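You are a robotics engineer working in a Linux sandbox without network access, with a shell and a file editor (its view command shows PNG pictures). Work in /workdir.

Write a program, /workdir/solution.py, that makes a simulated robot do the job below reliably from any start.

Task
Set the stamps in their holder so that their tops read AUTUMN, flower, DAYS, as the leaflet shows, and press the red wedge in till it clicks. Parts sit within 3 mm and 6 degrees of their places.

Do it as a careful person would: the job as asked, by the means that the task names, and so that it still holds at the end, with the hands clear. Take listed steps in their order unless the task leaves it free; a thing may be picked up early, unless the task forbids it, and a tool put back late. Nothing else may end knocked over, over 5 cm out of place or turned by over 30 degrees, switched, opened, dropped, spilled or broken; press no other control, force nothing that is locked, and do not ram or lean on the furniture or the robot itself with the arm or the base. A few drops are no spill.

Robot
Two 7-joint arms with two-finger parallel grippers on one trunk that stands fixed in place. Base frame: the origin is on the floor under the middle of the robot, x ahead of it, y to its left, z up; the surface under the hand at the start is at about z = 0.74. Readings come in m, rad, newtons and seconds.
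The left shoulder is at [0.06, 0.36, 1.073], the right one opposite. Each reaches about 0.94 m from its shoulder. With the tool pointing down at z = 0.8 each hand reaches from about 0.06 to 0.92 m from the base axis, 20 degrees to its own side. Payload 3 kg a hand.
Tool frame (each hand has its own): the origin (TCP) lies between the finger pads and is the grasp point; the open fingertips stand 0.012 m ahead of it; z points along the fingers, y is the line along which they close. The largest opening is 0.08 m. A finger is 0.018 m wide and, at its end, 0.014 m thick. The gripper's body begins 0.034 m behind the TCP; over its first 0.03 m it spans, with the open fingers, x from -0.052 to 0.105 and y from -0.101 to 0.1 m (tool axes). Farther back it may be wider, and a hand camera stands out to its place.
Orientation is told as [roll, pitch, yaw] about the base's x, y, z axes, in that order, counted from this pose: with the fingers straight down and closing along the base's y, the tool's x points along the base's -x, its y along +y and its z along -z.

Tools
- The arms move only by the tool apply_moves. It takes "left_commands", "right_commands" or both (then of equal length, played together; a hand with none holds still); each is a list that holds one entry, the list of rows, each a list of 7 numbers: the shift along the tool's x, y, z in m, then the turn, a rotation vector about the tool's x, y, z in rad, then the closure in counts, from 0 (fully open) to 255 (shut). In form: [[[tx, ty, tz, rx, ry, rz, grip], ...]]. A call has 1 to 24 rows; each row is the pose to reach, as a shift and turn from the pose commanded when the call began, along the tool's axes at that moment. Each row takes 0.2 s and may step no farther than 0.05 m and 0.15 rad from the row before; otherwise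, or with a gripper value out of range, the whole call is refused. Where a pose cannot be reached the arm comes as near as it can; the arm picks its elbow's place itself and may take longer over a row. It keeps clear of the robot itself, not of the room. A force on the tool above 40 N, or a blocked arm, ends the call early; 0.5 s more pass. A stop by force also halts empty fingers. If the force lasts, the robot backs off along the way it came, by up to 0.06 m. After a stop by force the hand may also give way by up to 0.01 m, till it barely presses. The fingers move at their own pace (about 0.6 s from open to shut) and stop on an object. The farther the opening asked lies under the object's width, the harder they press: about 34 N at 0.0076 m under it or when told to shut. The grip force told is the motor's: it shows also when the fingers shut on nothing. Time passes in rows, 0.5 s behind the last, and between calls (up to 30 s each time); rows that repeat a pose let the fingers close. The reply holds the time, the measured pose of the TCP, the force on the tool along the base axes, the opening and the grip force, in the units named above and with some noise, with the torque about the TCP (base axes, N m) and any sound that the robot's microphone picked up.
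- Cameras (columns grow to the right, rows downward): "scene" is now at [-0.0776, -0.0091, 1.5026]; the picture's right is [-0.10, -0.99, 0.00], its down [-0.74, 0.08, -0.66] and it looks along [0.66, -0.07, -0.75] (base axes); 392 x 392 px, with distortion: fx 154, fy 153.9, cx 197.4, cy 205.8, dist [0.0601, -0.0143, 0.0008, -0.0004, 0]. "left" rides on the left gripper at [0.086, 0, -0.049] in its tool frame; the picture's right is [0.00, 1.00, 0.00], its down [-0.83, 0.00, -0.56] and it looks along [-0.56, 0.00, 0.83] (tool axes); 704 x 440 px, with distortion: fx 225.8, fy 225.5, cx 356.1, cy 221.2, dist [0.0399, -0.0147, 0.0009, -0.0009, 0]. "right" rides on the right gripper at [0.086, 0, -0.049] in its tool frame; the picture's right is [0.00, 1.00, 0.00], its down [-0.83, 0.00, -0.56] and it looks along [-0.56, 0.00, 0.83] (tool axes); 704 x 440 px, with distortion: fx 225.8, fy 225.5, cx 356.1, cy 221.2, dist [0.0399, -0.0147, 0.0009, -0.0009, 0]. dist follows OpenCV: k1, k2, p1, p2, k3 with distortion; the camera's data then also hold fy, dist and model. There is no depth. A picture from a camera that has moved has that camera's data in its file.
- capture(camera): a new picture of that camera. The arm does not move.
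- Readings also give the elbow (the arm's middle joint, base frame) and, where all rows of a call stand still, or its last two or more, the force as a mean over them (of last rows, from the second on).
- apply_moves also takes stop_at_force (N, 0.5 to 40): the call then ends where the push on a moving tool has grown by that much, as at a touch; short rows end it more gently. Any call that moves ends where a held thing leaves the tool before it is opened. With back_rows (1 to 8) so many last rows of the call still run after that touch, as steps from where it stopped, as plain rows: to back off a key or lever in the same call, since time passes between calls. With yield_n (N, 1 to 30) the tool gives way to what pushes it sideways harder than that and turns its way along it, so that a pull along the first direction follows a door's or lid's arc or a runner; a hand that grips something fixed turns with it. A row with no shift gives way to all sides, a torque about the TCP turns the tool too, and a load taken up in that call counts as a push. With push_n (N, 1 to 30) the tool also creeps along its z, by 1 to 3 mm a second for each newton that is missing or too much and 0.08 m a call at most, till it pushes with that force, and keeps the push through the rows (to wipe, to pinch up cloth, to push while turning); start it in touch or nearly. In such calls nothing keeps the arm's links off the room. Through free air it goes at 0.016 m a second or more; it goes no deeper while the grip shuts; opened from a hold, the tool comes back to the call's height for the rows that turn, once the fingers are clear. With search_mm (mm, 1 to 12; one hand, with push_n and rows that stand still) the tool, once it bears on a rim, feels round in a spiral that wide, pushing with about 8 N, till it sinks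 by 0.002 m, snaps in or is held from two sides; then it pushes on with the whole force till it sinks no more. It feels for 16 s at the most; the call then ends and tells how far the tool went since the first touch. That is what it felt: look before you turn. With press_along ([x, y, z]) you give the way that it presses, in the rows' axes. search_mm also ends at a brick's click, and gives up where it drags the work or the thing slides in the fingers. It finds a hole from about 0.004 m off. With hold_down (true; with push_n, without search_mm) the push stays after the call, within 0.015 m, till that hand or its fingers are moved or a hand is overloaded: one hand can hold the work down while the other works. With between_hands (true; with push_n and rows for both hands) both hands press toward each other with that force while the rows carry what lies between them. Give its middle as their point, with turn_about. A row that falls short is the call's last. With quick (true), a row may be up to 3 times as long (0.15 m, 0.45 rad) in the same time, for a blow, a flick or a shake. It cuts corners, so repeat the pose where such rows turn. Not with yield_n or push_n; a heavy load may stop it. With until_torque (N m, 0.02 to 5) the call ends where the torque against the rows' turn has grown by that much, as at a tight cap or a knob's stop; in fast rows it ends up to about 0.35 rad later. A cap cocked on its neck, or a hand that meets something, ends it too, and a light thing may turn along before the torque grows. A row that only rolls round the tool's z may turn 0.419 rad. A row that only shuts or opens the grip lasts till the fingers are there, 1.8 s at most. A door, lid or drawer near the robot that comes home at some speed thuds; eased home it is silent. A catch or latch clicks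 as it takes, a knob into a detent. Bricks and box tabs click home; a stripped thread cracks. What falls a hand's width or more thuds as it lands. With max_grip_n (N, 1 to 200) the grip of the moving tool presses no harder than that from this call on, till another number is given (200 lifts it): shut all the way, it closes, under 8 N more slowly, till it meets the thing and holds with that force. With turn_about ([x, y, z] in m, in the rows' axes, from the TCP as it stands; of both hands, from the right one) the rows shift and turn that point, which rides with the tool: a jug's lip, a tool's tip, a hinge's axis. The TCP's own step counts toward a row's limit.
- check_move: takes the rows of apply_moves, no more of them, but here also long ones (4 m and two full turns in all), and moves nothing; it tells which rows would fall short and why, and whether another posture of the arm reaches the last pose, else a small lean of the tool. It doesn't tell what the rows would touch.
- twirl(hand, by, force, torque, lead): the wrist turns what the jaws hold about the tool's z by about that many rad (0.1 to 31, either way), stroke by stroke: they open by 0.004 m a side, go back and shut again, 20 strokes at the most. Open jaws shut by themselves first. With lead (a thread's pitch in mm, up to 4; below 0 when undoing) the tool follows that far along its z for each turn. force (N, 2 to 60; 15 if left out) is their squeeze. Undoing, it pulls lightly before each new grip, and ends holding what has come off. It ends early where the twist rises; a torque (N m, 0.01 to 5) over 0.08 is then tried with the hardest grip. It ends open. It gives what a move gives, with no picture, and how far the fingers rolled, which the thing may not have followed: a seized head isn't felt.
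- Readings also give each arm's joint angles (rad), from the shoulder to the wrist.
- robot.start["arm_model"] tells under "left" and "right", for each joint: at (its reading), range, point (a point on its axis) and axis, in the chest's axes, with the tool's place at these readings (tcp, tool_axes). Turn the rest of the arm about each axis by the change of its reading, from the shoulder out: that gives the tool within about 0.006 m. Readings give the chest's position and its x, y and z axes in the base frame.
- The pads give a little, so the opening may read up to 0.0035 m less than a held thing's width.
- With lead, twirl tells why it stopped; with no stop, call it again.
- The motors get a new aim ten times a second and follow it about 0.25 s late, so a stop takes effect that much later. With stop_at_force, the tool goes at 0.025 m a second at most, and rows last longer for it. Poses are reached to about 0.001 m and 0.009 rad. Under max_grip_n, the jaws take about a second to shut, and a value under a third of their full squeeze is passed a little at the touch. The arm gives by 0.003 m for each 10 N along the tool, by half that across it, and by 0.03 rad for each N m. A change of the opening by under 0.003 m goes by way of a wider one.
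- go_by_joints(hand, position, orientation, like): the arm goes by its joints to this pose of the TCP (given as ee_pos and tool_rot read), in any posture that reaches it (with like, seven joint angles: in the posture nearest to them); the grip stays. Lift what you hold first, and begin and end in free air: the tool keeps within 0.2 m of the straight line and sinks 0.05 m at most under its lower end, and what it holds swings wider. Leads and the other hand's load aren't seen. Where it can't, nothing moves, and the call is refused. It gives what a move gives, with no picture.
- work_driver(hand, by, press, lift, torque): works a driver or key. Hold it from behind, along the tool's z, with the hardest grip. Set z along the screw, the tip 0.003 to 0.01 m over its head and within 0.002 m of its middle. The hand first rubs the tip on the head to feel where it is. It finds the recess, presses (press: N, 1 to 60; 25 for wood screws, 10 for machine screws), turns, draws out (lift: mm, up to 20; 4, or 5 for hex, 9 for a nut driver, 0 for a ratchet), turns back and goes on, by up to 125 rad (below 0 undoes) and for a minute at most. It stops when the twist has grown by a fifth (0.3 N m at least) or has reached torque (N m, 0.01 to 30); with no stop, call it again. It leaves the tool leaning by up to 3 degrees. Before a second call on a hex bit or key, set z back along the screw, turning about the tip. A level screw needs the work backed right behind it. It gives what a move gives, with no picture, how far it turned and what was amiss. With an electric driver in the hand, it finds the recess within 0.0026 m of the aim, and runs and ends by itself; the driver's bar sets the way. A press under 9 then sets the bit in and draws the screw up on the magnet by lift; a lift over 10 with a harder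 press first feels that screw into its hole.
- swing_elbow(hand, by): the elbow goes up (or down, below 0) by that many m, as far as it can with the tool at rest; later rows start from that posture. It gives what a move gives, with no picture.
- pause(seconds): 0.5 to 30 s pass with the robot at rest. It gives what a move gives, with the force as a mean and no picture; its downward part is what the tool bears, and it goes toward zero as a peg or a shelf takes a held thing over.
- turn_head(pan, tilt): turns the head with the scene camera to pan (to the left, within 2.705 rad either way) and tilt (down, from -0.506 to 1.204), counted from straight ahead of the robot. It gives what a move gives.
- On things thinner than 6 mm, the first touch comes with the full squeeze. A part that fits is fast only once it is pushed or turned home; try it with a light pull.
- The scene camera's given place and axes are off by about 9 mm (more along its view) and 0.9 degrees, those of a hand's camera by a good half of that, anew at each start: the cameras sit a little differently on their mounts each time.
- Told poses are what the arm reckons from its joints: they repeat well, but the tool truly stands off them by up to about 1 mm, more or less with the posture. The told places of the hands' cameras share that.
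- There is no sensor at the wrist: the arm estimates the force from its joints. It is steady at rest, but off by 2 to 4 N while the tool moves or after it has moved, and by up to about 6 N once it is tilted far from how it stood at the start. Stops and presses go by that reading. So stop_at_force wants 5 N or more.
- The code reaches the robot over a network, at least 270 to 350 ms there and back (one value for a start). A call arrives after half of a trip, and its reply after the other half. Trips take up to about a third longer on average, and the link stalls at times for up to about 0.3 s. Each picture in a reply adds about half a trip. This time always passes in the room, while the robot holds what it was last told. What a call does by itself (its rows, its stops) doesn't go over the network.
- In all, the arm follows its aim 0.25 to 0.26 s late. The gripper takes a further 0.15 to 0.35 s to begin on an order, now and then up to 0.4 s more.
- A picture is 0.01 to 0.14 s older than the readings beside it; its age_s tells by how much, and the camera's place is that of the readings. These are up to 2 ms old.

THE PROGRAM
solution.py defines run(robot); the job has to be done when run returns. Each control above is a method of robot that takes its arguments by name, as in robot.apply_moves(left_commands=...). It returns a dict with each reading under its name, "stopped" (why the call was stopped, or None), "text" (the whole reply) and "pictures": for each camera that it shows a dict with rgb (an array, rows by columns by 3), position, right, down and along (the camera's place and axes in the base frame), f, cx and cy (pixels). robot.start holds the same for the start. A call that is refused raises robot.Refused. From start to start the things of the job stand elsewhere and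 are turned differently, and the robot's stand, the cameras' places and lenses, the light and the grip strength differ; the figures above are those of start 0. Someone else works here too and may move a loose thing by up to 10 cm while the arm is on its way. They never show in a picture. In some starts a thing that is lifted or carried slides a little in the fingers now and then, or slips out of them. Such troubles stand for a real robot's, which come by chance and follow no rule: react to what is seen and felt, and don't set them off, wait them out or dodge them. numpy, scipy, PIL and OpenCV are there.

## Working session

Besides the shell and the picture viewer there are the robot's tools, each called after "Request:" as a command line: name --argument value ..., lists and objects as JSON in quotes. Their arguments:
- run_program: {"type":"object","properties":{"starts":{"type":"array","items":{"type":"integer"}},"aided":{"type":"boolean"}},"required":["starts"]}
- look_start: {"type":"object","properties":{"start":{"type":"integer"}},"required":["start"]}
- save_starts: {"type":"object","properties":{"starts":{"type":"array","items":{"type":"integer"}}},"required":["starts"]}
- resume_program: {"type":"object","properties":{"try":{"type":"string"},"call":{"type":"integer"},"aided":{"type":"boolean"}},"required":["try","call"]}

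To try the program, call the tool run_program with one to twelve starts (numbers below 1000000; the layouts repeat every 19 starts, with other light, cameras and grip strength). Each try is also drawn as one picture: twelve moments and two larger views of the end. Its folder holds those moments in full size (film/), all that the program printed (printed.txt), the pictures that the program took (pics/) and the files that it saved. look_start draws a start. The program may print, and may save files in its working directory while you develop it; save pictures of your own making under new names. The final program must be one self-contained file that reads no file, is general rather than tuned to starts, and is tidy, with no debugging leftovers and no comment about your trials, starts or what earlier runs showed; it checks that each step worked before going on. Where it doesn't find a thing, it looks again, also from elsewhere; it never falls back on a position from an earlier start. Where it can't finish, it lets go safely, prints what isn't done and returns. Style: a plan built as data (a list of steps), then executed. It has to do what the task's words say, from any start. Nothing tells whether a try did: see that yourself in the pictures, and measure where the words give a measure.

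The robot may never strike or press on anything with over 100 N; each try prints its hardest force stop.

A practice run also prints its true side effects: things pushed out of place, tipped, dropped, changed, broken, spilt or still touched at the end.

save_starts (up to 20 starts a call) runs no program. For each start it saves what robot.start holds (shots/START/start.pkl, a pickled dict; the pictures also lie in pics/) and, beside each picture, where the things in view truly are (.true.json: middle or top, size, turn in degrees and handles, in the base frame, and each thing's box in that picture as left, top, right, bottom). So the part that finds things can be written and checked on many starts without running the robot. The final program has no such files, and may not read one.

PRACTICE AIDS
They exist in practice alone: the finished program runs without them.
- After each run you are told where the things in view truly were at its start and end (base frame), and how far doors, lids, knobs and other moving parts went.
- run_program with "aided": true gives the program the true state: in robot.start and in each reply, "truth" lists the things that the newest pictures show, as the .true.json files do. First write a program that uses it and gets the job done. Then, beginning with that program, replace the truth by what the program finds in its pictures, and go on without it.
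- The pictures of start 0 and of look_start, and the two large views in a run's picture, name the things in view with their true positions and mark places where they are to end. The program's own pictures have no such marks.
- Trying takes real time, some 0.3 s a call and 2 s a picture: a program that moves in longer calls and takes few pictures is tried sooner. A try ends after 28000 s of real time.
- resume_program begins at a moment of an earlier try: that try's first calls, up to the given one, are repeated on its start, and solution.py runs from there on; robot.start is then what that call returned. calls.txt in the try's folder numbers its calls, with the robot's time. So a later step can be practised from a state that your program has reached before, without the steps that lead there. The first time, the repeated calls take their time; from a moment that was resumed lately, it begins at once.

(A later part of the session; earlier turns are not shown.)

Request:
run_program --starts '[25,42,46,47,50,51,53,54,55,40,56,62]' --aided true

```text
start 25: the program ran to its end; ended at 724 s after 423 calls; force stops 0; side effects: none; picture: runs/011_start25/film.png
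truly, at the start (base frame, m): letter a stamp middle [0.614, 0.076, 0.776], turned -47.0 degrees; letter a stamp middle [0.547, 0.316, 0.776], turned 158.0 degrees; letter d stamp middle [0.801, -0.037, 0.776], turned -154.0 degrees; letter m stamp middle [0.537, 0.146, 0.776], turned 150.0 degrees; letter n stamp middle [0.552, 0.069, 0.776], turned 171.0 degrees; letter s stamp middle [0.46, 0.069, 0.749], turned -120.0 degrees; letter t stamp middle [0.524, -0.112, 0.776], turned -6.0 degrees; letter u stamp middle [0.759, -0.231, 0.776], turned -66.0 degrees; letter u stamp middle [0.826, 0.105, 0.776], turned 172.0 degrees; letter y stamp middle [0.815, -0.101, 0.776], turned 38.0 degrees; flower stamp middle [0.696, -0.21, 0.776], turned -143.0 degrees; locking wedge middle [0.634, -0.075, 0.776], turned 45.0 degrees; letter o stamp middle [0.58, 0.23, 0.776], turned -104.0 degrees; letter e stamp middle [0.635, 0.34, 0.776], turned -98.0 degrees; stamp project board middle [0.68, 0.08, 0.755], turned -90.0 degrees; stamp holder middle [0.755, 0.08, 0.768], turned -90.0 degrees
truly, at the end (base frame, m): letter a stamp middle [0.754, 0.178, 0.78], turned -90.0 degrees; letter a stamp middle [0.754, 0.034, 0.78], turned -90.0 degrees; letter d stamp middle [0.754, 0.052, 0.78], turned -90.0 degrees; letter m stamp middle [0.755, 0.106, 0.78], turned -90.0 degrees; letter n stamp middle [0.754, 0.088, 0.78], turned 90.0 degrees; letter s stamp middle [0.755, -0.003, 0.78], turned -92.0 degrees; letter t stamp middle [0.754, 0.142, 0.78], turned -90.0 degrees; letter u stamp middle [0.755, 0.124, 0.78], turned -90.0 degrees; letter u stamp middle [0.754, 0.16, 0.78], turned -90.0 degrees; letter y stamp middle [0.754, 0.015, 0.78], turned -91.0 degrees;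 flower stamp middle [0.754, 0.07, 0.78], turned 90.0 degrees; locking wedge middle [0.755, -0.019, 0.783], turned 91.0 degrees; letter e stamp middle [0.635, 0.34, 0.776], turned -98.0 degrees; letter o stamp middle [0.58, 0.23, 0.776], turned -104.0 degrees; cloth middle [0.674, 0.583, 0.746], its own corners [[0.536, 0.686, 0.743], [0.535, 0.478, 0.745], [0.825, 0.503, 0.741], [0.811, 0.642, 0.741]], 59% lying open
The stamps are set and the wedge has clicked.

start 42: the program ran to its end; ended at 1079 s after 578 calls; force stops 0; side effects: none; picture: runs/011_start42/film.png
truly, at the start (base frame, m): letter a stamp middle [0.629, 0.072, 0.776], turned -73.0 degrees; letter a stamp middle [0.553, -0.055, 0.776], turned 31.0 degrees; letter d stamp middle [0.706, 0.147, 0.776], turned -38.0 degrees; letter m stamp middle [0.757, 0.23, 0.776], turned -60.0 degrees; letter n stamp middle [0.745, -0.141, 0.776], turned -159.0 degrees; letter s stamp middle [0.821, -0.03, 0.776], turned 24.0 degrees; letter t stamp middle [0.816, -0.157, 0.776], turned -139.0 degrees; letter u stamp middle [0.841, -0.101, 0.776], turned -72.0 degrees; letter u stamp middle [0.6, -0.25, 0.776], turned -42.0 degrees; letter y stamp middle [0.582, -0.312, 0.776], turned -14.0 degrees; flower stamp middle [0.631, 0.196, 0.776], turned 48.0 degrees; locking wedge middle [0.803, -0.222, 0.776], turned 158.0 degrees; letter o stamp middle [0.58, 0.18, 0.776], turned -104.0 degrees; letter e stamp middle [0.635, 0.29, 0.776], turned -98.0 degrees; stamp project board middle [0.68, 0.03, 0.755], turned -90.0 degrees; letter r stamp middle [0.69, -0.12, 0.776], turned -81.0 degrees
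truly, at the end (base frame, m): letter a stamp middle [0.701, 0.111, 0.78], turned -146.0 degrees; letter a stamp middle [0.582, 0.03, 0.78], turned -146.0 degrees; letter d stamp middle [0.597, 0.04, 0.78], turned -146.0 degrees; letter m stamp middle [0.641, 0.07, 0.78], turned -146.0 degrees; letter n stamp middle [0.627, 0.06, 0.78], turned -146.0 degrees; letter s stamp middle [0.661, -0.055, 0.767], turned -69.0 degrees; letter t stamp middle [0.671, 0.091, 0.78], turned -146.0 degrees; letter u stamp middle [0.686, 0.101, 0.78], turned -146.0 degrees; letter u stamp middle [0.656, 0.08, 0.78], turned -146.0 degrees; letter y stamp middle [0.567, 0.02, 0.78], turned -146.0 degrees; flower stamp middle [0.612, 0.05, 0.78], turned 34.0 degrees; locking wedge middle [0.538, 0.0, 0.783], turned -145.0 degrees; cloth middle [0.674, 0.533, 0.746], its own corners [[0.536, 0.636, 0.743], [0.535, 0.428, 0.745], [0.825, 0.453, 0.741], [0.811, 0.592, 0.741]], 59% lying open; letter e stamp middle [0.635, 0.29, 0.776], turned -98.0 degrees
Trying again: the arm fell short
Trying again: stopped in row 18 (right hand): the held thing left the tool; the commanded pose is now the measured one
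Trying again: the wedge doesn't go into the slot
Trying again: the wedge doesn't go into the slot
Stopped: the wedge can't be found. Not done: press the wedge in; take the hands clear.

start 46: the program ran to its end; ended at 620 s after 366 calls; force stops 0; side effects: none; picture: runs/011_start46/film.png
truly, at the start (base frame, m): letter a stamp middle [0.784, 0.186, 0.776], turned 96.0 degrees; letter a stamp middle [0.637, 0.273, 0.776], turned -93.0 degrees; letter d stamp middle [0.624, -0.077, 0.776], turned 107.0 degrees; letter m stamp middle [0.539, 0.014, 0.776], turned 67.0 degrees; letter n stamp middle [0.559, -0.088, 0.776], turned 90.0 degrees; letter s stamp middle [0.8, -0.22, 0.776], turned 168.0 degrees; letter t stamp middle [0.573, -0.029, 0.776], turned -141.0 degrees; letter u stamp middle [0.69, -0.356, 0.776], turned 96.0 degrees; letter u stamp middle [0.583, -0.323, 0.776], turned -178.0 degrees; letter y stamp middle [0.768, -0.26, 0.776], turned 131.0 degrees; flower stamp middle [0.639, -0.343, 0.776], turned 49.0 degrees; locking wedge middle [0.824, -0.087, 0.776], turned 101.0 degrees; letter e stamp middle [0.635, 0.24, 0.776], turned -98.0 degrees; letter o stamp middle [0.58, 0.13, 0.776], turned -104.0 degrees; letter r stamp middle [0.69, -0.17, 0.776], turned -81.0 degrees; stamp project board middle [0.68, -0.02, 0.755], turned -90.0 degrees
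truly, at the end (base frame, m): letter a stamp middle [0.755, 0.078, 0.78], turned -90.0 degrees; letter a stamp middle [0.755, -0.067, 0.78], turned -90.0 degrees; letter d stamp middle [0.755, -0.049, 0.78], turned -90.0 degrees; letter m stamp middle [0.755, 0.006, 0.78], turned -90.0 degrees; letter n stamp middle [0.755, -0.013, 0.78], turned 90.0 degrees; letter s stamp middle [0.755, -0.106, 0.78], turned -89.0 degrees; letter t stamp middle [0.755, 0.042, 0.78], turned -90.0 degrees; letter u stamp middle [0.755, 0.024, 0.78], turned -90.0 degrees; letter u stamp middle [0.755, 0.06, 0.78], turned -90.0 degrees; letter y stamp middle [0.755, -0.086, 0.78], turned -90.0 degrees; flower stamp middle [0.755, -0.031, 0.78], turned 90.0 degrees; locking wedge middle [0.824, -0.087, 0.776], turned 101.0 degrees; cloth middle [0.674, 0.483, 0.746], its own corners [[0.536, 0.585, 0.743], [0.535, 0.378, 0.745], [0.825, 0.403, 0.741], [0.812, 0.541, 0.741]], 59% lying open; letter e stamp middle [0.635, 0.24, 0.776], turned -98.0 degrees
Trying again: stopped in row 19 (right hand): the held thing left the tool; the commanded pose is now the measured one
Stopped: there is no safe way to move the wedge. Not done: press the wedge in; take the hands clear.

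start 47: the program ran to its end; ended at 744 s after 441 calls; force stops 0; side effects: none; picture: runs/011_start47/film.png
truly, at the start (base frame, m): letter a stamp middle [0.53, 0.211, 0.776], turned 121.0 degrees; letter a stamp middle [0.77, 0.017, 0.776], turned 110.0 degrees; letter d stamp middle [0.562, 0.25, 0.776], turned 117.0 degrees; letter m stamp middle [0.599, -0.055, 0.776], turned 60.0 degrees; letter n stamp middle [0.613, 0.252, 0.776], turned 84.0 degrees; letter s stamp middle [0.593, -0.264, 0.776], turned -25.0 degrees; letter t stamp middle [0.793, -0.282, 0.776], turned 115.0 degrees; letter u stamp middle [0.469, -0.149, 0.776], turned -131.0 degrees; letter u stamp middle [0.696, -0.239, 0.776], turned -18.0 degrees; letter y stamp middle [0.564, -0.195, 0.776], turned -88.0 degrees; flower stamp middle [0.57, 0.037, 0.776], turned 139.0 degrees; locking wedge middle [0.538, -0.337, 0.776], turned 62.0 degrees; letter o stamp middle [0.53, 0.08, 0.776], turned -104.0 degrees; letter e stamp middle [0.585, 0.19, 0.776], turned -98.0 degrees; letter r stamp middle [0.64, -0.22, 0.776], turned -81.0 degrees; stamp project board middle [0.63, -0.07, 0.755], turned -90.0 degrees
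truly, at the end (base frame, m): letter a stamp middle [0.705, -0.117, 0.78], turned -90.0 degrees; letter a stamp middle [0.704, 0.028, 0.78], turned -90.0 degrees; letter d stamp middle [0.705, -0.098, 0.78], turned -90.0 degrees; letter m stamp middle [0.705, -0.044, 0.78], turned -90.0 degrees; letter n stamp middle [0.705, -0.062, 0.78], turned 90.0 degrees; letter s stamp middle [0.705, -0.154, 0.78], turned -89.0 degrees; letter t stamp middle [0.705, -0.008, 0.78], turned -90.0 degrees; letter u stamp middle [0.705, -0.026, 0.78], turned -90.0 degrees; letter u stamp middle [0.705, 0.01, 0.78], turned -90.0 degrees; letter y stamp middle [0.704, -0.135, 0.78], turned -91.0 degrees; flower stamp middle [0.705, -0.08, 0.78], turned 90.0 degrees; locking wedge middle [0.705, -0.169, 0.783], turned 91.0 degrees; cloth middle [0.624, 0.433, 0.746], its own corners [[0.486, 0.535, 0.743], [0.485, 0.328, 0.745], [0.775, 0.353, 0.741], [0.761, 0.492, 0.741]], 59% lying open; letter e stamp middle [0.585, 0.19, 0.776], turned -98.0 degrees
Trying again: stopped in row 12 (right hand): the held thing left the tool; the commanded pose is now the measured one
Trying again: the arm fell short
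Stopped: the wedge can't be found. Not done: press the wedge in; take the hands clear.

start 50: the program ran to its end; ended at 497 s after 309 calls; force stops 0; side effects: none; picture: runs/011_start50/film.png
truly, at the start (base frame, m): letter a stamp middle [0.549, 0.291, 0.776], turned -43.0 degrees; letter a stamp middle [0.656, 0.41, 0.776], turned 33.0 degrees; letter d stamp middle [0.758, 0.05, 0.776], turned 79.0 degrees; letter m stamp middle [0.601, 0.048, 0.776], turned 21.0 degrees; letter n stamp middle [0.482, 0.188, 0.776], turned -68.0 degrees; letter s stamp middle [0.787, 0.092, 0.776], turned -123.0 degrees; letter t stamp middle [0.541, 0.088, 0.776], turned 17.0 degrees; letter u stamp middle [0.661, -0.19, 0.776], turned -138.0 degrees; letter u stamp middle [0.647, -0.011, 0.776], turned -90.0 degrees; letter y stamp middle [0.518, -0.169, 0.776], turned 5.0 degrees; flower stamp middle [0.65, 0.171, 0.776], turned 71.0 degrees; locking wedge middle [0.573, -0.036, 0.776], turned 119.0 degrees; letter o stamp middle [0.53, 0.23, 0.776], turned -104.0 degrees; letter r stamp middle [0.64, -0.07, 0.776], turned -81.0 degrees; letter e stamp middle [0.585, 0.34, 0.776], turned -98.0 degrees; stamp project board middle [0.63, 0.08, 0.755], turned -90.0 degrees
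truly, at the end (base frame, m): letter a stamp middle [0.705, 0.178, 0.78], turned -90.0 degrees; letter a stamp middle [0.705, 0.034, 0.78], turned -90.0 degrees; letter d stamp middle [0.705, 0.052, 0.78], turned -90.0 degrees; letter m stamp middle [0.705, 0.106, 0.78], turned -90.0 degrees; letter n stamp middle [0.704, 0.088, 0.78], turned -90.0 degrees; letter s stamp middle [0.704, -0.003, 0.78], turned -91.0 degrees; letter t stamp middle [0.705, 0.142, 0.78], turned -90.0 degrees; letter u stamp middle [0.705, 0.124, 0.78], turned -90.0 degrees; letter u stamp middle [0.705, 0.16, 0.78], turned -90.0 degrees; letter y stamp middle [0.705, 0.015, 0.78], turned -90.0 degrees; flower stamp middle [0.704, 0.07, 0.78], turned 90.0 degrees; locking wedge middle [0.705, -0.02, 0.783], turned 90.0 degrees; letter e stamp middle [0.585, 0.34, 0.776], turned -98.0 degrees; cloth middle [0.624, 0.583, 0.746], its own corners [[0.486, 0.685, 0.743], [0.485, 0.478, 0.745], [0.775, 0.503, 0.741], [0.762, 0.641, 0.741]], 59% lying open; letter o stamp middle [0.53, 0.23, 0.776], turned -104.0 degrees
The stamps are set and the wedge has clicked.

start 51: the program ran to its end; ended at 484 s after 310 calls; force stops 0; side effects: none; picture: runs/011_start51/film.png
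truly, at the start (base frame, m): letter a stamp middle [0.57, 0.192, 0.776], turned -11.0 degrees; letter a stamp middle [0.524, 0.271, 0.776], turned -26.0 degrees; letter d stamp middle [0.699, 0.317, 0.776], turned -148.0 degrees; letter m stamp middle [0.759, 0.054, 0.776], turned -59.0 degrees; letter n stamp middle [0.705, 0.389, 0.776], turned 78.0 degrees; letter s stamp middle [0.508, 0.04, 0.776], turned -141.0 degrees; letter t stamp middle [0.647, -0.138, 0.776], turned 99.0 degrees; letter u stamp middle [0.51, -0.172, 0.776], turned -95.0 degrees; letter u stamp middle [0.628, 0.143, 0.776], turned -4.0 degrees; letter y stamp middle [0.54, -0.221, 0.776], turned -93.0 degrees; flower stamp middle [0.643, -0.023, 0.776], turned -99.0 degrees; locking wedge middle [0.622, 0.035, 0.776], turned 29.0 degrees; letter e stamp middle [0.585, 0.34, 0.776], turned -98.0 degrees; letter r stamp middle [0.64, -0.07, 0.776], turned -81.0 degrees; letter o stamp middle [0.53, 0.23, 0.776], turned -104.0 degrees; stamp holder middle [0.705, 0.08, 0.768], turned -90.0 degrees
truly, at the end (base frame, m): letter a stamp middle [0.706, 0.178, 0.78], turned -90.0 degrees; letter a stamp middle [0.705, 0.034, 0.78], turned -90.0 degrees; letter d stamp middle [0.705, 0.052, 0.78], turned -90.0 degrees; letter m stamp middle [0.705, 0.106, 0.78], turned -90.0 degrees; letter n stamp middle [0.705, 0.088, 0.78], turned 90.0 degrees; letter s stamp middle [0.705, -0.003, 0.78], turned -90.0 degrees; letter t stamp middle [0.705, 0.142, 0.78], turned -90.0 degrees; letter u stamp middle [0.705, 0.124, 0.78], turned -90.0 degrees; letter u stamp middle [0.705, 0.16, 0.78], turned -90.0 degrees; letter y stamp middle [0.705, 0.015, 0.78], turned -90.0 degrees; flower stamp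 middle [0.705, 0.07, 0.78], turned -90.0 degrees; locking wedge middle [0.705, -0.019, 0.783], turned -90.0 degrees; cloth middle [0.624, 0.583, 0.746], its own corners [[0.486, 0.685, 0.743], [0.485, 0.478, 0.745], [0.775, 0.503, 0.741], [0.761, 0.642, 0.741]], 59% lying open; letter o stamp middle [0.53, 0.23, 0.776], turned -104.0 degrees
The stamps are set and the wedge has clicked.

start 53: the program ran to its end; ended at 475 s after 283 calls; force stops 0; side effects: none; picture: runs/011_start53/film.png
truly, at the start (base frame, m): letter a stamp middle [0.587, 0.128, 0.776], turned -13.0 degrees; letter a stamp middle [0.521, 0.068, 0.776], turned 34.0 degrees; letter d stamp middle [0.61, -0.053, 0.776], turned -101.0 degrees; letter m stamp middle [0.711, 0.138, 0.776], turned -121.0 degrees; letter n stamp middle [0.557, -0.128, 0.776], turned 60.0 degrees; letter s stamp middle [0.528, -0.076, 0.776], turned -11.0 degrees; letter t stamp middle [0.443, -0.029, 0.758], turned -27.0 degrees; letter u stamp middle [0.667, 0.149, 0.776], turned -19.0 degrees; letter u stamp middle [0.522, -0.252, 0.776], turned 93.0 degrees; letter y stamp middle [0.509, 0.026, 0.776], turned -132.0 degrees; flower stamp middle [0.544, -0.349, 0.776], turned 64.0 degrees; locking wedge middle [0.622, 0.068, 0.776], turned -27.0 degrees; letter e stamp middle [0.585, 0.24, 0.776], turned -98.0 degrees; letter r stamp middle [0.64, -0.17, 0.776], turned -81.0 degrees; letter o stamp middle [0.53, 0.13, 0.776], turned -104.0 degrees; stamp project board middle [0.63, -0.02, 0.755], turned -90.0 degrees
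truly, at the end (base frame, m): letter a stamp middle [0.704, 0.078, 0.78], turned -90.0 degrees; letter a stamp middle [0.705, -0.066, 0.78], turned -89.0 degrees; letter d stamp middle [0.704, -0.048, 0.78], turned -89.0 degrees; letter m stamp middle [0.705, 0.006, 0.78], turned -90.0 degrees; letter n stamp middle [0.705, -0.012, 0.78], turned 90.0 degrees; letter s stamp middle [0.705, -0.103, 0.78], turned -90.0 degrees; letter t stamp middle [0.704, 0.042, 0.78], turned -90.0 degrees; letter u stamp middle [0.704, 0.06, 0.78], turned -90.0 degrees; letter u stamp middle [0.705, 0.024, 0.78], turned -90.0 degrees; letter y stamp middle [0.704, -0.085, 0.78], turned -90.0 degrees; flower stamp middle [0.704, -0.03, 0.78], turned 90.0 degrees; locking wedge middle [0.705, -0.119, 0.783], turned -91.0 degrees; cloth middle [0.624, 0.483, 0.746], its own corners [[0.486, 0.585, 0.743], [0.485, 0.378, 0.745], [0.775, 0.403, 0.741], [0.761, 0.542, 0.741]], 59% lying open; letter e stamp middle [0.585, 0.24, 0.776], turned -98.0 degrees
The stamps are set and the wedge has clicked.

start 54: the program ran to its end; ended at 782 s after 463 calls; force stops 0; side effects: none; picture: runs/011_start54/film.png
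truly, at the start (base frame, m): letter a stamp middle [0.636, 0.326, 0.776], turned -102.0 degrees; letter a stamp middle [0.484, 0.117, 0.776], turned 0.0 degrees; letter d stamp middle [0.61, 0.371, 0.776], turned 151.0 degrees; letter m stamp middle [0.759, 0.182, 0.776], turned -37.0 degrees; letter n stamp middle [0.565, 0.109, 0.776], turned -30.0 degrees; letter s stamp middle [0.575, -0.231, 0.776], turned 128.0 degrees; letter t stamp middle [0.674, -0.288, 0.776], turned -95.0 degrees; letter u stamp middle [0.531, -0.22, 0.776], turned 34.0 degrees; letter u stamp middle [0.707, -0.247, 0.776], turned -152.0 degrees; letter y stamp middle [0.56, 0.036, 0.776], turned 144.0 degrees; flower stamp middle [0.6, 0.064, 0.776], turned 121.0 degrees; locking wedge middle [0.775, -0.102, 0.776], turned 70.0 degrees; letter e stamp middle [0.585, 0.29, 0.776], turned -98.0 degrees; letter o stamp middle [0.53, 0.18, 0.776], turned -104.0 degrees; letter r stamp middle [0.64, -0.12, 0.776], turned -81.0 degrees; stamp project board middle [0.63, 0.03, 0.755], turned -90.0 degrees
truly, at the end (base frame, m): letter a stamp middle [0.704, -0.016, 0.78], turned -90.0 degrees; letter a stamp middle [0.705, 0.128, 0.78], turned -90.0 degrees; letter d stamp middle [0.705, 0.002, 0.78], turned -90.0 degrees; letter m stamp middle [0.704, 0.056, 0.78], turned -90.0 degrees; letter n stamp middle [0.704, 0.038, 0.78], turned -90.0 degrees; letter s stamp middle [0.704, -0.054, 0.78], turned -90.0 degrees; letter t stamp middle [0.704, 0.092, 0.78], turned -90.0 degrees; letter u stamp middle [0.704, 0.074, 0.78], turned -90.0 degrees; letter u stamp middle [0.704, 0.11, 0.78], turned -90.0 degrees; letter y stamp middle [0.704, -0.034, 0.78], turned -90.0 degrees; flower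 stamp middle [0.704, 0.02, 0.78], turned 90.0 degrees; locking wedge middle [0.705, -0.069, 0.783], turned 90.0 degrees; cloth middle [0.624, 0.533, 0.746], its own corners [[0.486, 0.635, 0.743], [0.485, 0.428, 0.745], [0.775, 0.453, 0.741], [0.761, 0.592, 0.741]], 59% lying open; letter e stamp middle [0.585, 0.29, 0.776], turned -98.0 degrees; letter o stamp middle [0.53, 0.18, 0.776], turned -104.0 degrees
Trying again: stopped in row 10 (left hand): the held thing left the tool; the commanded pose is now the measured one
Trying again: stopped in row 14 (left hand): the held thing left the tool; the commanded pose is now the measured one
The stamps are set and the wedge has clicked.

start 55: the program ran to its end; ended at 325 s after 196 calls; force stops 0; side effects: none; picture: runs/011_start55/film.png
truly, at the start (base frame, m): letter a stamp middle [0.544, 0.222, 0.776], turned -72.0 degrees; letter a stamp middle [0.545, -0.024, 0.776], turned 32.0 degrees; letter d stamp middle [0.468, 0.022, 0.776], turned 98.0 degrees; letter m stamp middle [0.639, 0.032, 0.776], turned 67.0 degrees; letter n stamp middle [0.493, 0.199, 0.776], turned -17.0 degrees; letter s stamp middle [0.486, -0.262, 0.776], turned 116.0 degrees; letter t stamp middle [0.543, -0.299, 0.776], turned 94.0 degrees; letter u stamp middle [0.735, -0.212, 0.776], turned -170.0 degrees; letter u stamp middle [0.601, -0.379, 0.758], turned -109.0 degrees; letter y stamp middle [0.613, -0.105, 0.776], turned -146.0 degrees; flower stamp middle [0.492, -0.152, 0.776], turned -118.0 degrees; locking wedge middle [0.562, -0.096, 0.776], turned -120.0 degrees; letter o stamp middle [0.53, 0.13, 0.776], turned -104.0 degrees; letter e stamp middle [0.585, 0.24, 0.776], turned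 -98.0 degrees; letter r stamp middle [0.64, -0.17, 0.776], turned -81.0 degrees; stamp project board middle [0.63, -0.02, 0.755], turned -90.0 degrees
truly, at the end (base frame, m): letter a stamp middle [0.705, 0.078, 0.78], turned -90.0 degrees; letter a stamp middle [0.545, -0.024, 0.776], turned 32.0 degrees; letter d stamp middle [0.468, 0.022, 0.776], turned 99.0 degrees; letter m stamp middle [0.705, 0.006, 0.78], turned -90.0 degrees; letter n stamp middle [0.511, 0.173, 0.767], turned 149.0 degrees; letter s stamp middle [0.486, -0.262, 0.776], turned 116.0 degrees; letter t stamp middle [0.705, 0.042, 0.78], turned -90.0 degrees; letter u stamp middle [0.705, 0.06, 0.78], turned -90.0 degrees; letter u stamp middle [0.705, 0.024, 0.78], turned -90.0 degrees; letter y stamp middle [0.613, -0.105, 0.776], turned -146.0 degrees; flower stamp middle [0.492, -0.152, 0.776], turned -118.0 degrees; locking wedge middle [0.562, -0.096, 0.776], turned -120.0 degrees; cloth middle [0.624, 0.483, 0.746], its own corners [[0.486, 0.585, 0.743], [0.485, 0.378, 0.745], [0.775, 0.403, 0.741], [0.762, 0.541, 0.741]], 59% lying open; letter e stamp middle [0.585, 0.24, 0.776], turned -98.0 degrees
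Trying again: stopped in row 11 (right hand): the held thing left the tool; the commanded pose is now the measured one
Stopped: the unread stamp is out of reach. Not done: set stamp 6, N; set stamp 7, flower; set stamp 8, D; set stamp 9, A; set stamp 10, Y; set stamp 11, S; check the row; press the wedge in; take the hands clear.

start 40: the program ran to its end; ended at 1119 s after 645 calls; force stops 0; side effects: none; picture: runs/011_start40/film.png
truly, at the start (base frame, m): letter a stamp middle [0.613, 0.168, 0.776], turned 71.0 degrees; letter a stamp middle [0.644, 0.034, 0.776], turned 30.0 degrees; letter d stamp middle [0.614, 0.342, 0.776], turned -27.0 degrees; letter m stamp middle [0.561, 0.186, 0.776], turned -95.0 degrees; letter n stamp middle [0.685, 0.33, 0.776], turned -141.0 degrees; letter s stamp middle [0.597, -0.041, 0.776], turned -22.0 degrees; letter t stamp middle [0.63, -0.251, 0.751], turned 173.0 degrees; letter u stamp middle [0.505, 0.14, 0.776], turned 38.0 degrees; letter u stamp middle [0.537, -0.042, 0.776], turned 114.0 degrees; letter y stamp middle [0.58, 0.036, 0.776], turned -8.0 degrees; flower stamp middle [0.769, 0.106, 0.776], turned -63.0 degrees; locking wedge middle [0.446, -0.023, 0.758], turned 152.0 degrees; letter o stamp middle [0.53, 0.28, 0.776], turned -104.0 degrees; letter e stamp middle [0.585, 0.39, 0.776], turned -98.0 degrees; stamp project board middle [0.63, 0.13, 0.755], turned -90.0 degrees; stamp holder middle [0.705, 0.13, 0.768], turned -90.0 degrees
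truly, at the end (base frame, m): letter a stamp middle [0.705, 0.084, 0.78], turned -90.0 degrees; letter a stamp middle [0.705, 0.228, 0.78], turned -90.0 degrees; letter d stamp middle [0.705, 0.102, 0.78], turned -90.0 degrees; letter m stamp middle [0.705, 0.156, 0.78], turned -90.0 degrees; letter n stamp middle [0.705, 0.138, 0.78], turned -90.0 degrees; letter s stamp middle [0.705, 0.045, 0.78], turned -92.0 degrees; letter t stamp middle [0.705, 0.192, 0.78], turned -90.0 degrees; letter u stamp middle [0.705, 0.21, 0.78], turned -90.0 degrees; letter u stamp middle [0.706, 0.174, 0.78], turned -90.0 degrees; letter y stamp middle [0.706, 0.066, 0.78], turned -90.0 degrees; flower stamp middle [0.705, 0.12, 0.78], turned -90.0 degrees; locking wedge middle [0.455, 0.173, 0.757], turned -1.0 degrees; letter e stamp middle [0.585, 0.39, 0.776], turned -98.0 degrees; letter o stamp middle [0.53, 0.28, 0.776], turned -104.0 degrees; cloth middle [0.624, 0.633, 0.746], its own corners [[0.486, 0.735, 0.743], [0.485, 0.528, 0.745], [0.775, 0.553, 0.741], [0.762, 0.691, 0.741]], 59% lying open
Trying again: stopped in row 8 (left hand): the held thing left the tool; the commanded pose is now the measured one
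Trying again: the wedge slipped out of the fingers
Stopped: the wedge can't be found. Not done: press the wedge in; take the hands clear.

start 56: the program ran to its end; ended at 739 s after 407 calls; force stops 0; side effects: none; picture: runs/011_start56/film.png
truly, at the start (base frame, m): letter a stamp middle [0.809, 0.286, 0.776], turned -15.0 degrees; letter a stamp middle [0.856, 0.05, 0.776], turned -17.0 degrees; letter d stamp middle [0.65, -0.057, 0.776], turned -178.0 degrees; letter m stamp middle [0.684, -0.035, 0.776], turned -159.0 degrees; letter n stamp middle [0.688, 0.325, 0.776], turned -89.0 degrees; letter s stamp middle [0.605, 0.06, 0.776], turned 43.0 degrees; letter t stamp middle [0.594, -0.007, 0.776], turned 159.0 degrees; letter u stamp middle [0.765, -0.206, 0.776], turned 81.0 degrees; letter u stamp middle [0.672, 0.055, 0.776], turned 46.0 degrees; letter y stamp middle [0.608, -0.059, 0.776], turned -2.0 degrees; flower stamp middle [0.688, -0.382, 0.749], turned 134.0 degrees; locking wedge middle [0.786, -0.277, 0.776], turned -38.0 degrees; letter r stamp middle [0.74, -0.12, 0.776], turned -81.0 degrees; letter e stamp middle [0.685, 0.29, 0.776], turned -98.0 degrees; letter o stamp middle [0.63, 0.18, 0.776], turned -104.0 degrees; stamp project board middle [0.73, 0.03, 0.755], turned -90.0 degrees
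truly, at the end (base frame, m): letter a stamp middle [0.805, -0.016, 0.78], turned -90.0 degrees; letter a stamp middle [0.805, 0.128, 0.78], turned -90.0 degrees; letter d stamp middle [0.805, 0.002, 0.78], turned -90.0 degrees; letter m stamp middle [0.805, 0.056, 0.78], turned -90.0 degrees; letter n stamp middle [0.805, 0.038, 0.78], turned -90.0 degrees; letter s stamp middle [0.805, -0.053, 0.78], turned -90.0 degrees; letter t stamp middle [0.805, 0.092, 0.78], turned -90.0 degrees; letter u stamp middle [0.805, 0.11, 0.78], turned -90.0 degrees; letter u stamp middle [0.805, 0.074, 0.78], turned -90.0 degrees; letter y stamp middle [0.805, -0.034, 0.78], turned -90.0 degrees; flower stamp middle [0.805, 0.02, 0.78], turned -90.0 degrees; locking wedge middle [0.805, -0.069, 0.783], turned 90.0 degrees
The stamps are set and the wedge has clicked.

start 62: the program ran to its end; ended at 1380 s after 798 calls; force stops 0; side effects: none; picture: runs/011_start62/film.png
truly, at the start (base frame, m): letter a stamp middle [0.754, -0.145, 0.776], turned -133.0 degrees; letter a stamp middle [0.66, -0.133, 0.776], turned 62.0 degrees; letter d stamp middle [0.573, -0.162, 0.776], turned -61.0 degrees; letter m stamp middle [0.757, 0.139, 0.776], turned 87.0 degrees; letter n stamp middle [0.692, -0.06, 0.776], turned -15.0 degrees; letter s stamp middle [0.673, -0.324, 0.776], turned -119.0 degrees; letter t stamp middle [0.736, -0.028, 0.776], turned -139.0 degrees; letter u stamp middle [0.567, -0.301, 0.776], turned -60.0 degrees; letter u stamp middle [0.798, -0.231, 0.776], turned 139.0 degrees; letter y stamp middle [0.676, -0.389, 0.776], turned 63.0 degrees; flower stamp middle [0.85, -0.036, 0.776], turned 112.0 degrees; locking wedge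 middle [0.878, -0.111, 0.776], turned -163.0 degrees; letter o stamp middle [0.63, 0.08, 0.776], turned -104.0 degrees; letter e stamp middle [0.685, 0.19, 0.776], turned -98.0 degrees; stamp project board middle [0.73, -0.07, 0.755], turned -90.0 degrees; letter r stamp middle [0.74, -0.22, 0.776], turned -81.0 degrees
truly, at the end (base frame, m): letter a stamp middle [0.804, 0.028, 0.78], turned -90.0 degrees; letter a stamp middle [0.805, -0.116, 0.78], turned -90.0 degrees; letter d stamp middle [0.805, -0.098, 0.78], turned -90.0 degrees; letter m stamp middle [0.805, -0.044, 0.78], turned -90.0 degrees; letter n stamp middle [0.805, -0.062, 0.78], turned -90.0 degrees; letter s stamp middle [0.805, -0.154, 0.78], turned -90.0 degrees; letter t stamp middle [0.805, -0.008, 0.78], turned -90.0 degrees; letter u stamp middle [0.805, -0.026, 0.78], turned -90.0 degrees; letter u stamp middle [0.804, 0.01, 0.78], turned -90.0 degrees; letter y stamp middle [0.805, -0.135, 0.78], turned -89.0 degrees; flower stamp middle [0.805, -0.08, 0.78], turned -90.0 degrees; locking wedge middle [0.59, 0.02, 0.764], turned -31.0 degrees
Stopped: the wedge won't go to its place. Not done: press the wedge in; take the hands clear.
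```

```bash
cd /workdir && grep -n -B14 -A12 "fell short" runs/011_start42/log.txt | cut -c1-260 | head -70
```

```text
351-    #325 575s r n1 p[798.3, -219.1, 848.0] r[0.0, 0.0, -26.0] f[0.2, 0.7, -0.1] w36.3 q4,7=1.253,0.506 
352-    #326 578s r n12 F p[798.4, -219.2, 792.0] r[0.0, 0.0, -26.0] f[1.7, 0.2, 1.8] w36.3 q4,7=1.223,0.503 
353-    #327 580s r n1 p[798.5, -219.2, 792.3] r[0.0, 0.0, -26.0] f[1.8, 1.0, 1.9] w21.5 q4,7=1.223,0.503 
354-    #328 585s r n19 p[754.2, -72.6, 855.0] r[-0.0, 0.0, 90.0] f[1.5, 1.3, 2.5] w21.5 q4,7=1.269,-1.14 
355-    #329 pic 60 {'camera': 'right'}
356-    #330 586s r n1 p[754.3, -72.5, 854.7] r[0.0, 0.0, 90.0] f[0.5, 1.5, 2.0] w21.5 q4,7=1.255,-1.148 
357-    #331 590s r n13 F p[754.6, -72.7, 799.4] r[-0.0, -0.0, 90.0] f[0.0, -0.3, 1.8] w21.5 q4,7=1.244,-1.148 {'stopped': 'touch'}
358-    #332 592s r n1 p[754.6, -72.6, 799.3] r[0.0, -0.0, 90.0] f[0.5, 1.4, 0.5] w31.4 q4,7=1.232,-1.152 
359-    #333 593s r n2 p[754.7, -73.1, 853.9] r[0.0, -0.0, 90.0] f[1.7, -0.6, -1.4] w31.4 q4,7=1.258,-1.15 
360-    #334 594s r n1 p[754.1, -72.7, 855.4] r[-0.0, -0.0, 90.0] f[0.7, 0.6, 0.7] w0.0 q4,7=1.272,-1.148 
361-    #335 596s r n1 p[754.6, -67.8, 869.6] r[-0.0, 0.0, 89.0] f[0.5, -0.7, 1.5] w0.0 q4,7=1.251,-1.129 
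362-    #336 599s r n13 F p[754.7, -69.0, 813.3] r[0.0, 0.0, 90.0] f[-4.6, -3.2, 10.4] w0.0 q4,7=1.229,-1.138 {'heard': 'snap'}
363-    #337 602s r n1 p[754.8, -69.0, 813.5] r[0.0, 0.0, 90.0] f[2.5, 0.4, 1.2] w9.9 q4,7=1.23,-1.134 
364-    #338 603s r n1 p[754.7, -68.3, 849.4] r[0.0, 0.0, 90.0] f[1.6, 1.0, 0.1] w9.9 q4,7=1.246,-1.134 
365:  MISHAP in insert the arm fell short
366:  MISHAP in advance the arm fell short
367-    #339 604s r n1 p[754.7, -68.4, 855.1] r[0.0, 0.0, 90.0] f[-0.3, 0.6, 1.4] w9.9 q4,7=1.248,-1.134 
368-    #340 pic 61 {'camera': 'right'}
369-ADVANCE 11 wedge t=604
370-    #341 608s r n12 p[769.7, -69.0, 830.5] r[0.0, 0.0, 180.0] f[0.8, 0.3, 0.4] w9.9 q4,7=1.129,-2.601 
371-    #342 pic 62 {'camera': 'right'}
372-    #343 612s r n12 p[754.0, -84.0, 830.0] r[-0.0, -0.0, 90.0] f[0.2, 0.2, -1.3] w9.9 q4,7=1.293,-1.143 
373-    #344 pic 63 {'camera': 'right'}
374-    #345 616s r n12 p[739.7, -68.7, 830.0] r[-0.0, 0.0, -0.0] f[-0.2, 0.0, 0.6] w9.9 q4,7=1.333,0.316 
375-    #346 pic 64 {'camera': 'right'}
376-  inspected wedge -> wedge [754.9, -68.4, 797.0] yaw -94 up -1 [true wedge err [-0.1, 0.6, 14.0] yaw -91.0 tilt 0]
377-  choose wedge [754.9, -68.4, 797.0] yaw -94 up -1 [true wedge err [-0.1, 0.6, 14.0] yaw -91.0 tilt 0] -> spot right pick [754.9, -68.4, 813.0] 86/-35 put [525.6, 99.6, 775.3] 150/55 w0.022 cost 2.2
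378-    #349 620s r n1 p[739.6, -68.9, 830.0] r[0.0, 0.0, -0.0] f[1.0, -0.2, 0.7] w36.0 q4,7=1.333,0.314 
```

View /workdir/runs/011_start42/film.png

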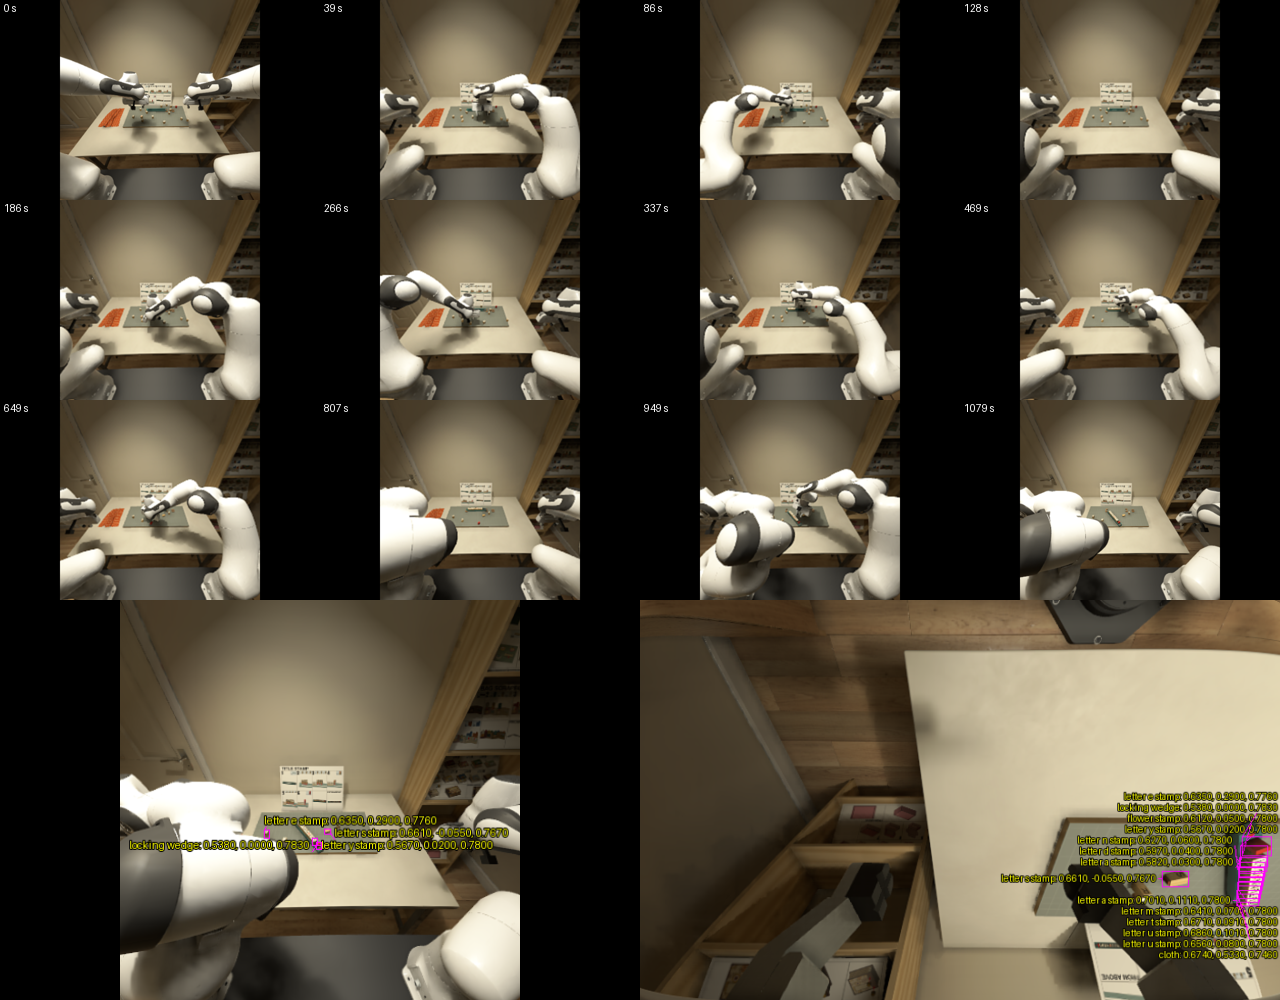

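```bash
cd /workdir && grep -n -B4 -A3 "fell short" runs/011_start47/log.txt | cut -c1-200 | head -12; echo ------; grep -n -A70 "ADVANCE 11" runs/011_start46/log.txt | cut -c1-250 | head -40; grep -n "seated\|^ROW\|MISHAP" runs/011_start46/log.txt | cut -c1-220; grep -A16 STOCK runs/011_start46/log.txt | grep -i "wedge\|STOCK"
```

```text
412-    #374 614s r n1 p[705.4, -174.5, 855.3] r[0.0, 0.0, 90.0] f[-0.3, 0.1, -0.3] w21.3 q4,7=1.717,-1.143 
413-    #375 617s r n13 F p[704.9, -174.8, 797.9] r[0.0, 0.0, 90.0] f[-6.1, -0.5, 10.7] w21.3 q4,7=1.696,-1.127 {'heard': 'snap'}
414-    #376 619s r n1 p[704.9, -174.8, 798.0] r[-0.0, 0.0, 90.0] f[-0.2, 1.1, -0.5] w31.4 q4,7=1.698,-1.126 
415-    #377 620s r n2 p[704.3, -175.1, 847.4] r[-0.0, 0.0, 90.0] f[-0.2, 2.0, -2.2] w31.4 q4,7=1.723,-1.141 
416:  MISHAP in insert the arm fell short
417:  MISHAP in advance the arm fell short
418-    #378 622s r n1 p[704.4, -175.1, 855.7] r[0.0, 0.0, 90.0] f[-0.7, 0.9, -1.8] w31.4 q4,7=1.723,-1.143 
419-    #379 pic 79 {'camera': 'right'}
420-ADVANCE 11 wedge t=622
------
377:ADVANCE 11 wedge t=594
378-    #354 598s r n11 p[809.6, -89.9, 859.1] r[-0.0, -17.0, 12.0] f[-0.7, 0.0, 1.1] w31.5 q4,7=1.271,0.602 
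379-    #355 pic 62 {'camera': 'right'}
380-    #356 603s r n16 p[827.5, -101.2, 859.7] r[0.0, -17.0, 102.0] f[-0.3, -0.6, 1.9] w31.5 q4,7=0.461,-1.415 
381-    #357 pic 63 {'camera': 'right'}
382-    #358 608s r n17 p[839.0, -82.7, 830.0] r[-0.0, 17.0, -167.0] f[-1.3, 0.0, 0.7] w31.5 q4,7=1.033,-2.649 
383-    #359 pic 64 {'camera': 'right'}
384-  inspected wedge -> wedge [823.5, -86.9, 776.0] yaw 101 up 1 [true wedge err [-0.5, 0.1, 0.0] yaw 101.0 tilt 0]
385-    #360 CHECK right hand would fall short: row 5, 6 (row 5: the arm is stretched; short by 0.003 m and 0.157 rad; another posture of the arm reaches the last pose)
386-    #361 CHECK right hand would fall short: row 5, 6 (row 5: the arm is stretched; short by 0.003 m and 0.157 rad; another posture of the arm reaches the last pose)
387-    #362 CHECK right hand would fall short: row 5, 6 (row 5: the arm is stretched; short by 0.003 m and 0.157 rad; another posture of the arm reaches the last pose)
388-    #363 CHECK right hand would fall short: row 5, 6 (row 5: the arm is stretched; short by 0.003 m and 0.157 rad; another posture of the arm reaches the last pose)
389-    #364 612s l n1 p[350.0, 499.7, 1000.7] r[0.0, 0.0, -0.0] f[0.6, 0.1, 1.1] w31.5 q4,7=2.859,-0.515 
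390-    #365 617s r n20 p[463.1, -402.9, 962.4] r[0.0, 4.0, 44.0] f[1.2, -0.5, 1.3] w31.5 q4,7=2.632,-0.974 
391-    #366 619s r n6 p[350.2, -499.3, 1001.6] r[0.0, 0.0, -0.0] f[0.4, 0.0, 1.0] w31.5 q4,7=2.85,-0.675 
392-END real 642 cpu 25
78:  seated 0: A [756.7, 79.4, 780.0] yaw -89 up 1 [true A err [0.7, 1.4, 0.0] yaw -90.0 tilt 0]
113:  seated 1: U [755.9, 60.6, 780.0] yaw -90 up 1 [true U err [0.9, 1.6, 0.0] yaw -90.0 tilt 0]
132:  seated 2: T [756.3, 42.8, 780.0] yaw -91 up 1 [true T err [0.3, 1.8, 0.0] yaw -91.0 tilt 0]
168:  seated 3: U [756.1, 24.9, 780.0] yaw -91 up 1 [true U err [1.1, 1.9, 0.0] yaw -90.0 tilt 0]
208:  seated 4: M [755.7, 6.4, 780.0] yaw -90 up 1 [true M err [0.7, 1.4, 0.0] yaw -90.0 tilt 0]
228:  seated 5: N [753.7, -11.9, 780.0] yaw -90 up 1 [true N err [-0.3, 0.1, 0.0] yaw 90.0 tilt 0]
247:  seated 6: flower [753.8, -30.6, 780.0] yaw -90 up 1 [true flower err [-1.2, 0.4, 0.0] yaw 90.0 tilt 0]
258:  MISHAP in advance stopped in row 19 (right hand): the held thing left the tool; the commanded pose is now the measured one
281:  seated 7: D [753.9, -48.6, 780.0] yaw -89 up 1 [true D err [-1.1, 0.4, 0.0] yaw -89.0 tilt 0]
316:  seated 8: A [753.4, -66.3, 780.0] yaw -89 up 1 [true A err [-0.6, -0.3, 0.0] yaw -90.0 tilt 0]
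349:  seated 9: Y [754.2, -87.5, 780.0] yaw -88 up 1 [true Y err [-0.8, 0.5, 0.0] yaw -88.0 tilt 0]
368:  seated 10: S [754.0, -105.5, 780.0] yaw -90 up 1 [true S err [-1.0, 0.5, 0.0] yaw -89.0 tilt 0]
376:ROW A[2.1, 1.7] U[1.9, 1.7] T[1.6, 1.7] U[1.6, 1.8] M[1.7, 1.9] N[-0.0, 0.4] flower[0.2, 0.1] D[0.3, 0.2] A[0.1, -0.2] Y[-0.1, -1.4] S[-0.3, -3.0]
STOCK holder [755.9, -19.7, 768.5] yaw -90 up 1 [true holder err [0.9, 0.3, 0.5] yaw -90.0 tilt 0]
   wedge [824.1, -86.3, 776.0] yaw 102 up 1 [true S err [24.1, 133.7, 0.0] yaw 168.0 tilt 0]
```

```bash
cd /workdir && grep -n -B6 -A60 "left the tool" runs/011_start55/log.txt | grep -v " pic " | cut -c1-210 | head -70
```

```text
203-    #184 306s r n10 p[492.8, 198.0, 848.5] r[0.0, 0.0, 163.0] f[-0.6, -1.1, 1.1] w36.3 q4,7=1.518,-1.632 
205-  choose N [493.6, 199.1, 776.0] yaw -18 up 1 [true N err [0.6, 0.1, 0.0] yaw -17.0 tilt 0] -> SLOT right pick [494.6, 198.8, 792.0] 162/0 put [706.4, -13.4, 796.0] 90/0 w0.022 cost 2.9
206-    #188 308s r n1 p[493.8, 197.7, 848.4] r[0.0, 0.0, 162.0] f[-0.7, -1.9, 0.0] w36.3 q4,7=1.515,-1.625 
207-    #189 311s r n12 F p[494.3, 198.7, 792.1] r[0.0, 0.0, 162.0] f[0.3, 0.6, -0.1] w36.3 q4,7=1.484,-1.607 
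208-    #190 313s r n1 p[494.3, 198.5, 792.1] r[-0.0, 0.0, 162.0] f[-1.1, 0.9, 0.6] w21.5 q4,7=1.492,-1.609 
209:    #191 316s r n13 p[624.9, 68.0, 852.3] r[0.0, -0.0, 118.0] f[0.1, 0.7, 0.2] w0.0 q4,7=1.52,-1.192 {'stopped': 'stopped in row 11 (right hand): the held thing left the tool; the commanded pose is now th'}
210:  MISHAP in advance stopped in row 11 (right hand): the held thing left the tool; the commanded pose is now the measured one
211-    #192 318s r n1 p[622.9, 69.2, 852.5] r[0.0, -0.0, 118.0] f[1.8, 0.3, 2.2] w10.6 q4,7=1.524,-1.196 
212-    #193 319s r n1 p[622.9, 69.2, 856.5] r[0.0, -0.0, 118.0] f[-0.2, 1.5, 2.5] w10.6 q4,7=1.524,-1.197 
214-ADVANCE 5 N t=319
215-    #195 321s l n1 p[349.2, 498.9, 1000.7] r[0.0, 0.0, 0.0] f[0.3, 0.6, 0.9] w31.4 q4,7=2.793,0.239 
216-    #196 325s r n18 p[349.7, -499.6, 999.8] r[1.0, 0.0, 0.0] f[-0.3, 3.1, 0.4] w10.6 q4,7=2.861,-0.48 
217-END real 358 cpu 17
```

```bash
cd /workdir && grep -A20 STOCK runs/011_start55/log.txt | grep -i "unread\|STOCK"; for r in runs/011_start*; do echo $r $(grep -c "^   unread" $r/log.txt); done; grep "^   unread" runs/011_start*/log.txt | cut -c1-160 | head -30
```

```text
STOCK holder [706.3, -20.3, 768.5] yaw -90 up 1 [true holder err [1.3, -0.3, 0.5] yaw -90.0 tilt 0]
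   unread stamp [545.5, -24.3, 776.0] yaw 31 up 1 [true A err [0.5, -0.3, 0.0] yaw 32.0 tilt 0]
   unread stamp [914.3, 209.5, 758.0] yaw 11 up 1 [true M err [275.3, 177.5, -18.0] yaw 67.0 tilt 0]
runs/011_start25 1
runs/011_start40 1
runs/011_start42 0
runs/011_start46 0
runs/011_start47 2
runs/011_start50 1
runs/011_start51 0
runs/011_start53 0
runs/011_start54 2
runs/011_start55 2
runs/011_start56 8
runs/011_start62 1
runs/011_start25/log.txt:   unread stamp [456.9, 68.2, 749.0] yaw 15 up 0 [true S err [-3.1, -0.8, 0.0] yaw -120.0 tilt 90]
runs/011_start40/log.txt:   unread stamp [630.6, -253.4, 751.0] yaw 175 up 0 [true T err [0.6, -2.4, 0.0] yaw 173.0 tilt 90]
runs/011_start47/log.txt:   unread stamp [598.4, -54.9, 776.0] yaw 58 up 1 [true M err [-0.6, 0.1, 0.0] yaw 60.0 tilt 0]
runs/011_start47/log.txt:   unread stamp [468.2, -149.3, 776.0] yaw 51 up 1 [true U err [-0.8, -0.3, 0.0] yaw -131.0 tilt 0]
runs/011_start50/log.txt:   unread stamp [541.3, 87.9, 776.0] yaw 19 up 1 [true T err [0.3, -0.1, 0.0] yaw 17.0 tilt 0]
runs/011_start54/log.txt:   unread stamp [653.3, 315.2, 767.0] yaw 80 up 0 [true A err [0.3, 2.2, 0.0] yaw -98.0 tilt 90]
runs/011_start54/log.txt:   unread stamp [581.1, 189.4, 767.0] yaw 56 up 0 [true A err [1.1, 2.4, 0.0] yaw -121.0 tilt 90]
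runs/011_start55/log.txt:   unread stamp [545.5, -24.3, 776.0] yaw 31 up 1 [true A err [0.5, -0.3, 0.0] yaw 32.0 tilt 0]
runs/011_start55/log.txt:   unread stamp [914.3, 209.5, 758.0] yaw 11 up 1 [true M err [275.3, 177.5, -18.0] yaw 67.0 tilt 0]
runs/011_start56/log.txt:   unread stamp [688.6, -384.0, 749.0] yaw 142 up 0 [true flower err [0.6, -2.0, 0.0] yaw 134.0 tilt 90]
runs/011_start56/log.txt:   unread stamp [629.4, 182.2, 776.0] yaw 76 up 1 [true O err [-0.6, 2.2, 0.0] yaw -104.0 tilt 0]
runs/011_start56/log.txt:   unread stamp [671.4, 56.0, 776.0] yaw 46 up 1 [true U err [-0.6, 1.0, 0.0] yaw 46.0 tilt 0]
runs/011_start56/log.txt:   unread stamp [685.6, 291.6, 776.0] yaw 74 up 1 [true N err [-2.4, -33.4, 0.0] yaw -89.0 tilt 0]
runs/011_start56/log.txt:   unread stamp [688.0, 326.8, 776.0] yaw 82 up 1 [true N err [-0.0, 1.8, 0.0] yaw -89.0 tilt 0]
runs/011_start56/log.txt:   unread stamp [688.8, -384.2, 749.0] yaw 142 up 0 [true flower err [0.8, -2.2, 0.0] yaw 134.0 tilt 90]
runs/011_start56/log.txt:   unread stamp [685.6, 291.4, 776.0] yaw 77 up 1 [true N err [-2.4, -33.6, 0.0] yaw -89.0 tilt 0]
runs/011_start56/log.txt:   unread stamp [687.4, 325.8, 776.0] yaw 3 up 1 [true N err [-0.6, 0.8, 0.0] yaw -89.0 tilt 0]
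runs/011_start62/log.txt:   unread stamp [673.3, -322.1, 776.0] yaw 59 up 1 [true S err [0.3, 1.9, 0.0] yaw -119.0 tilt 0]
```

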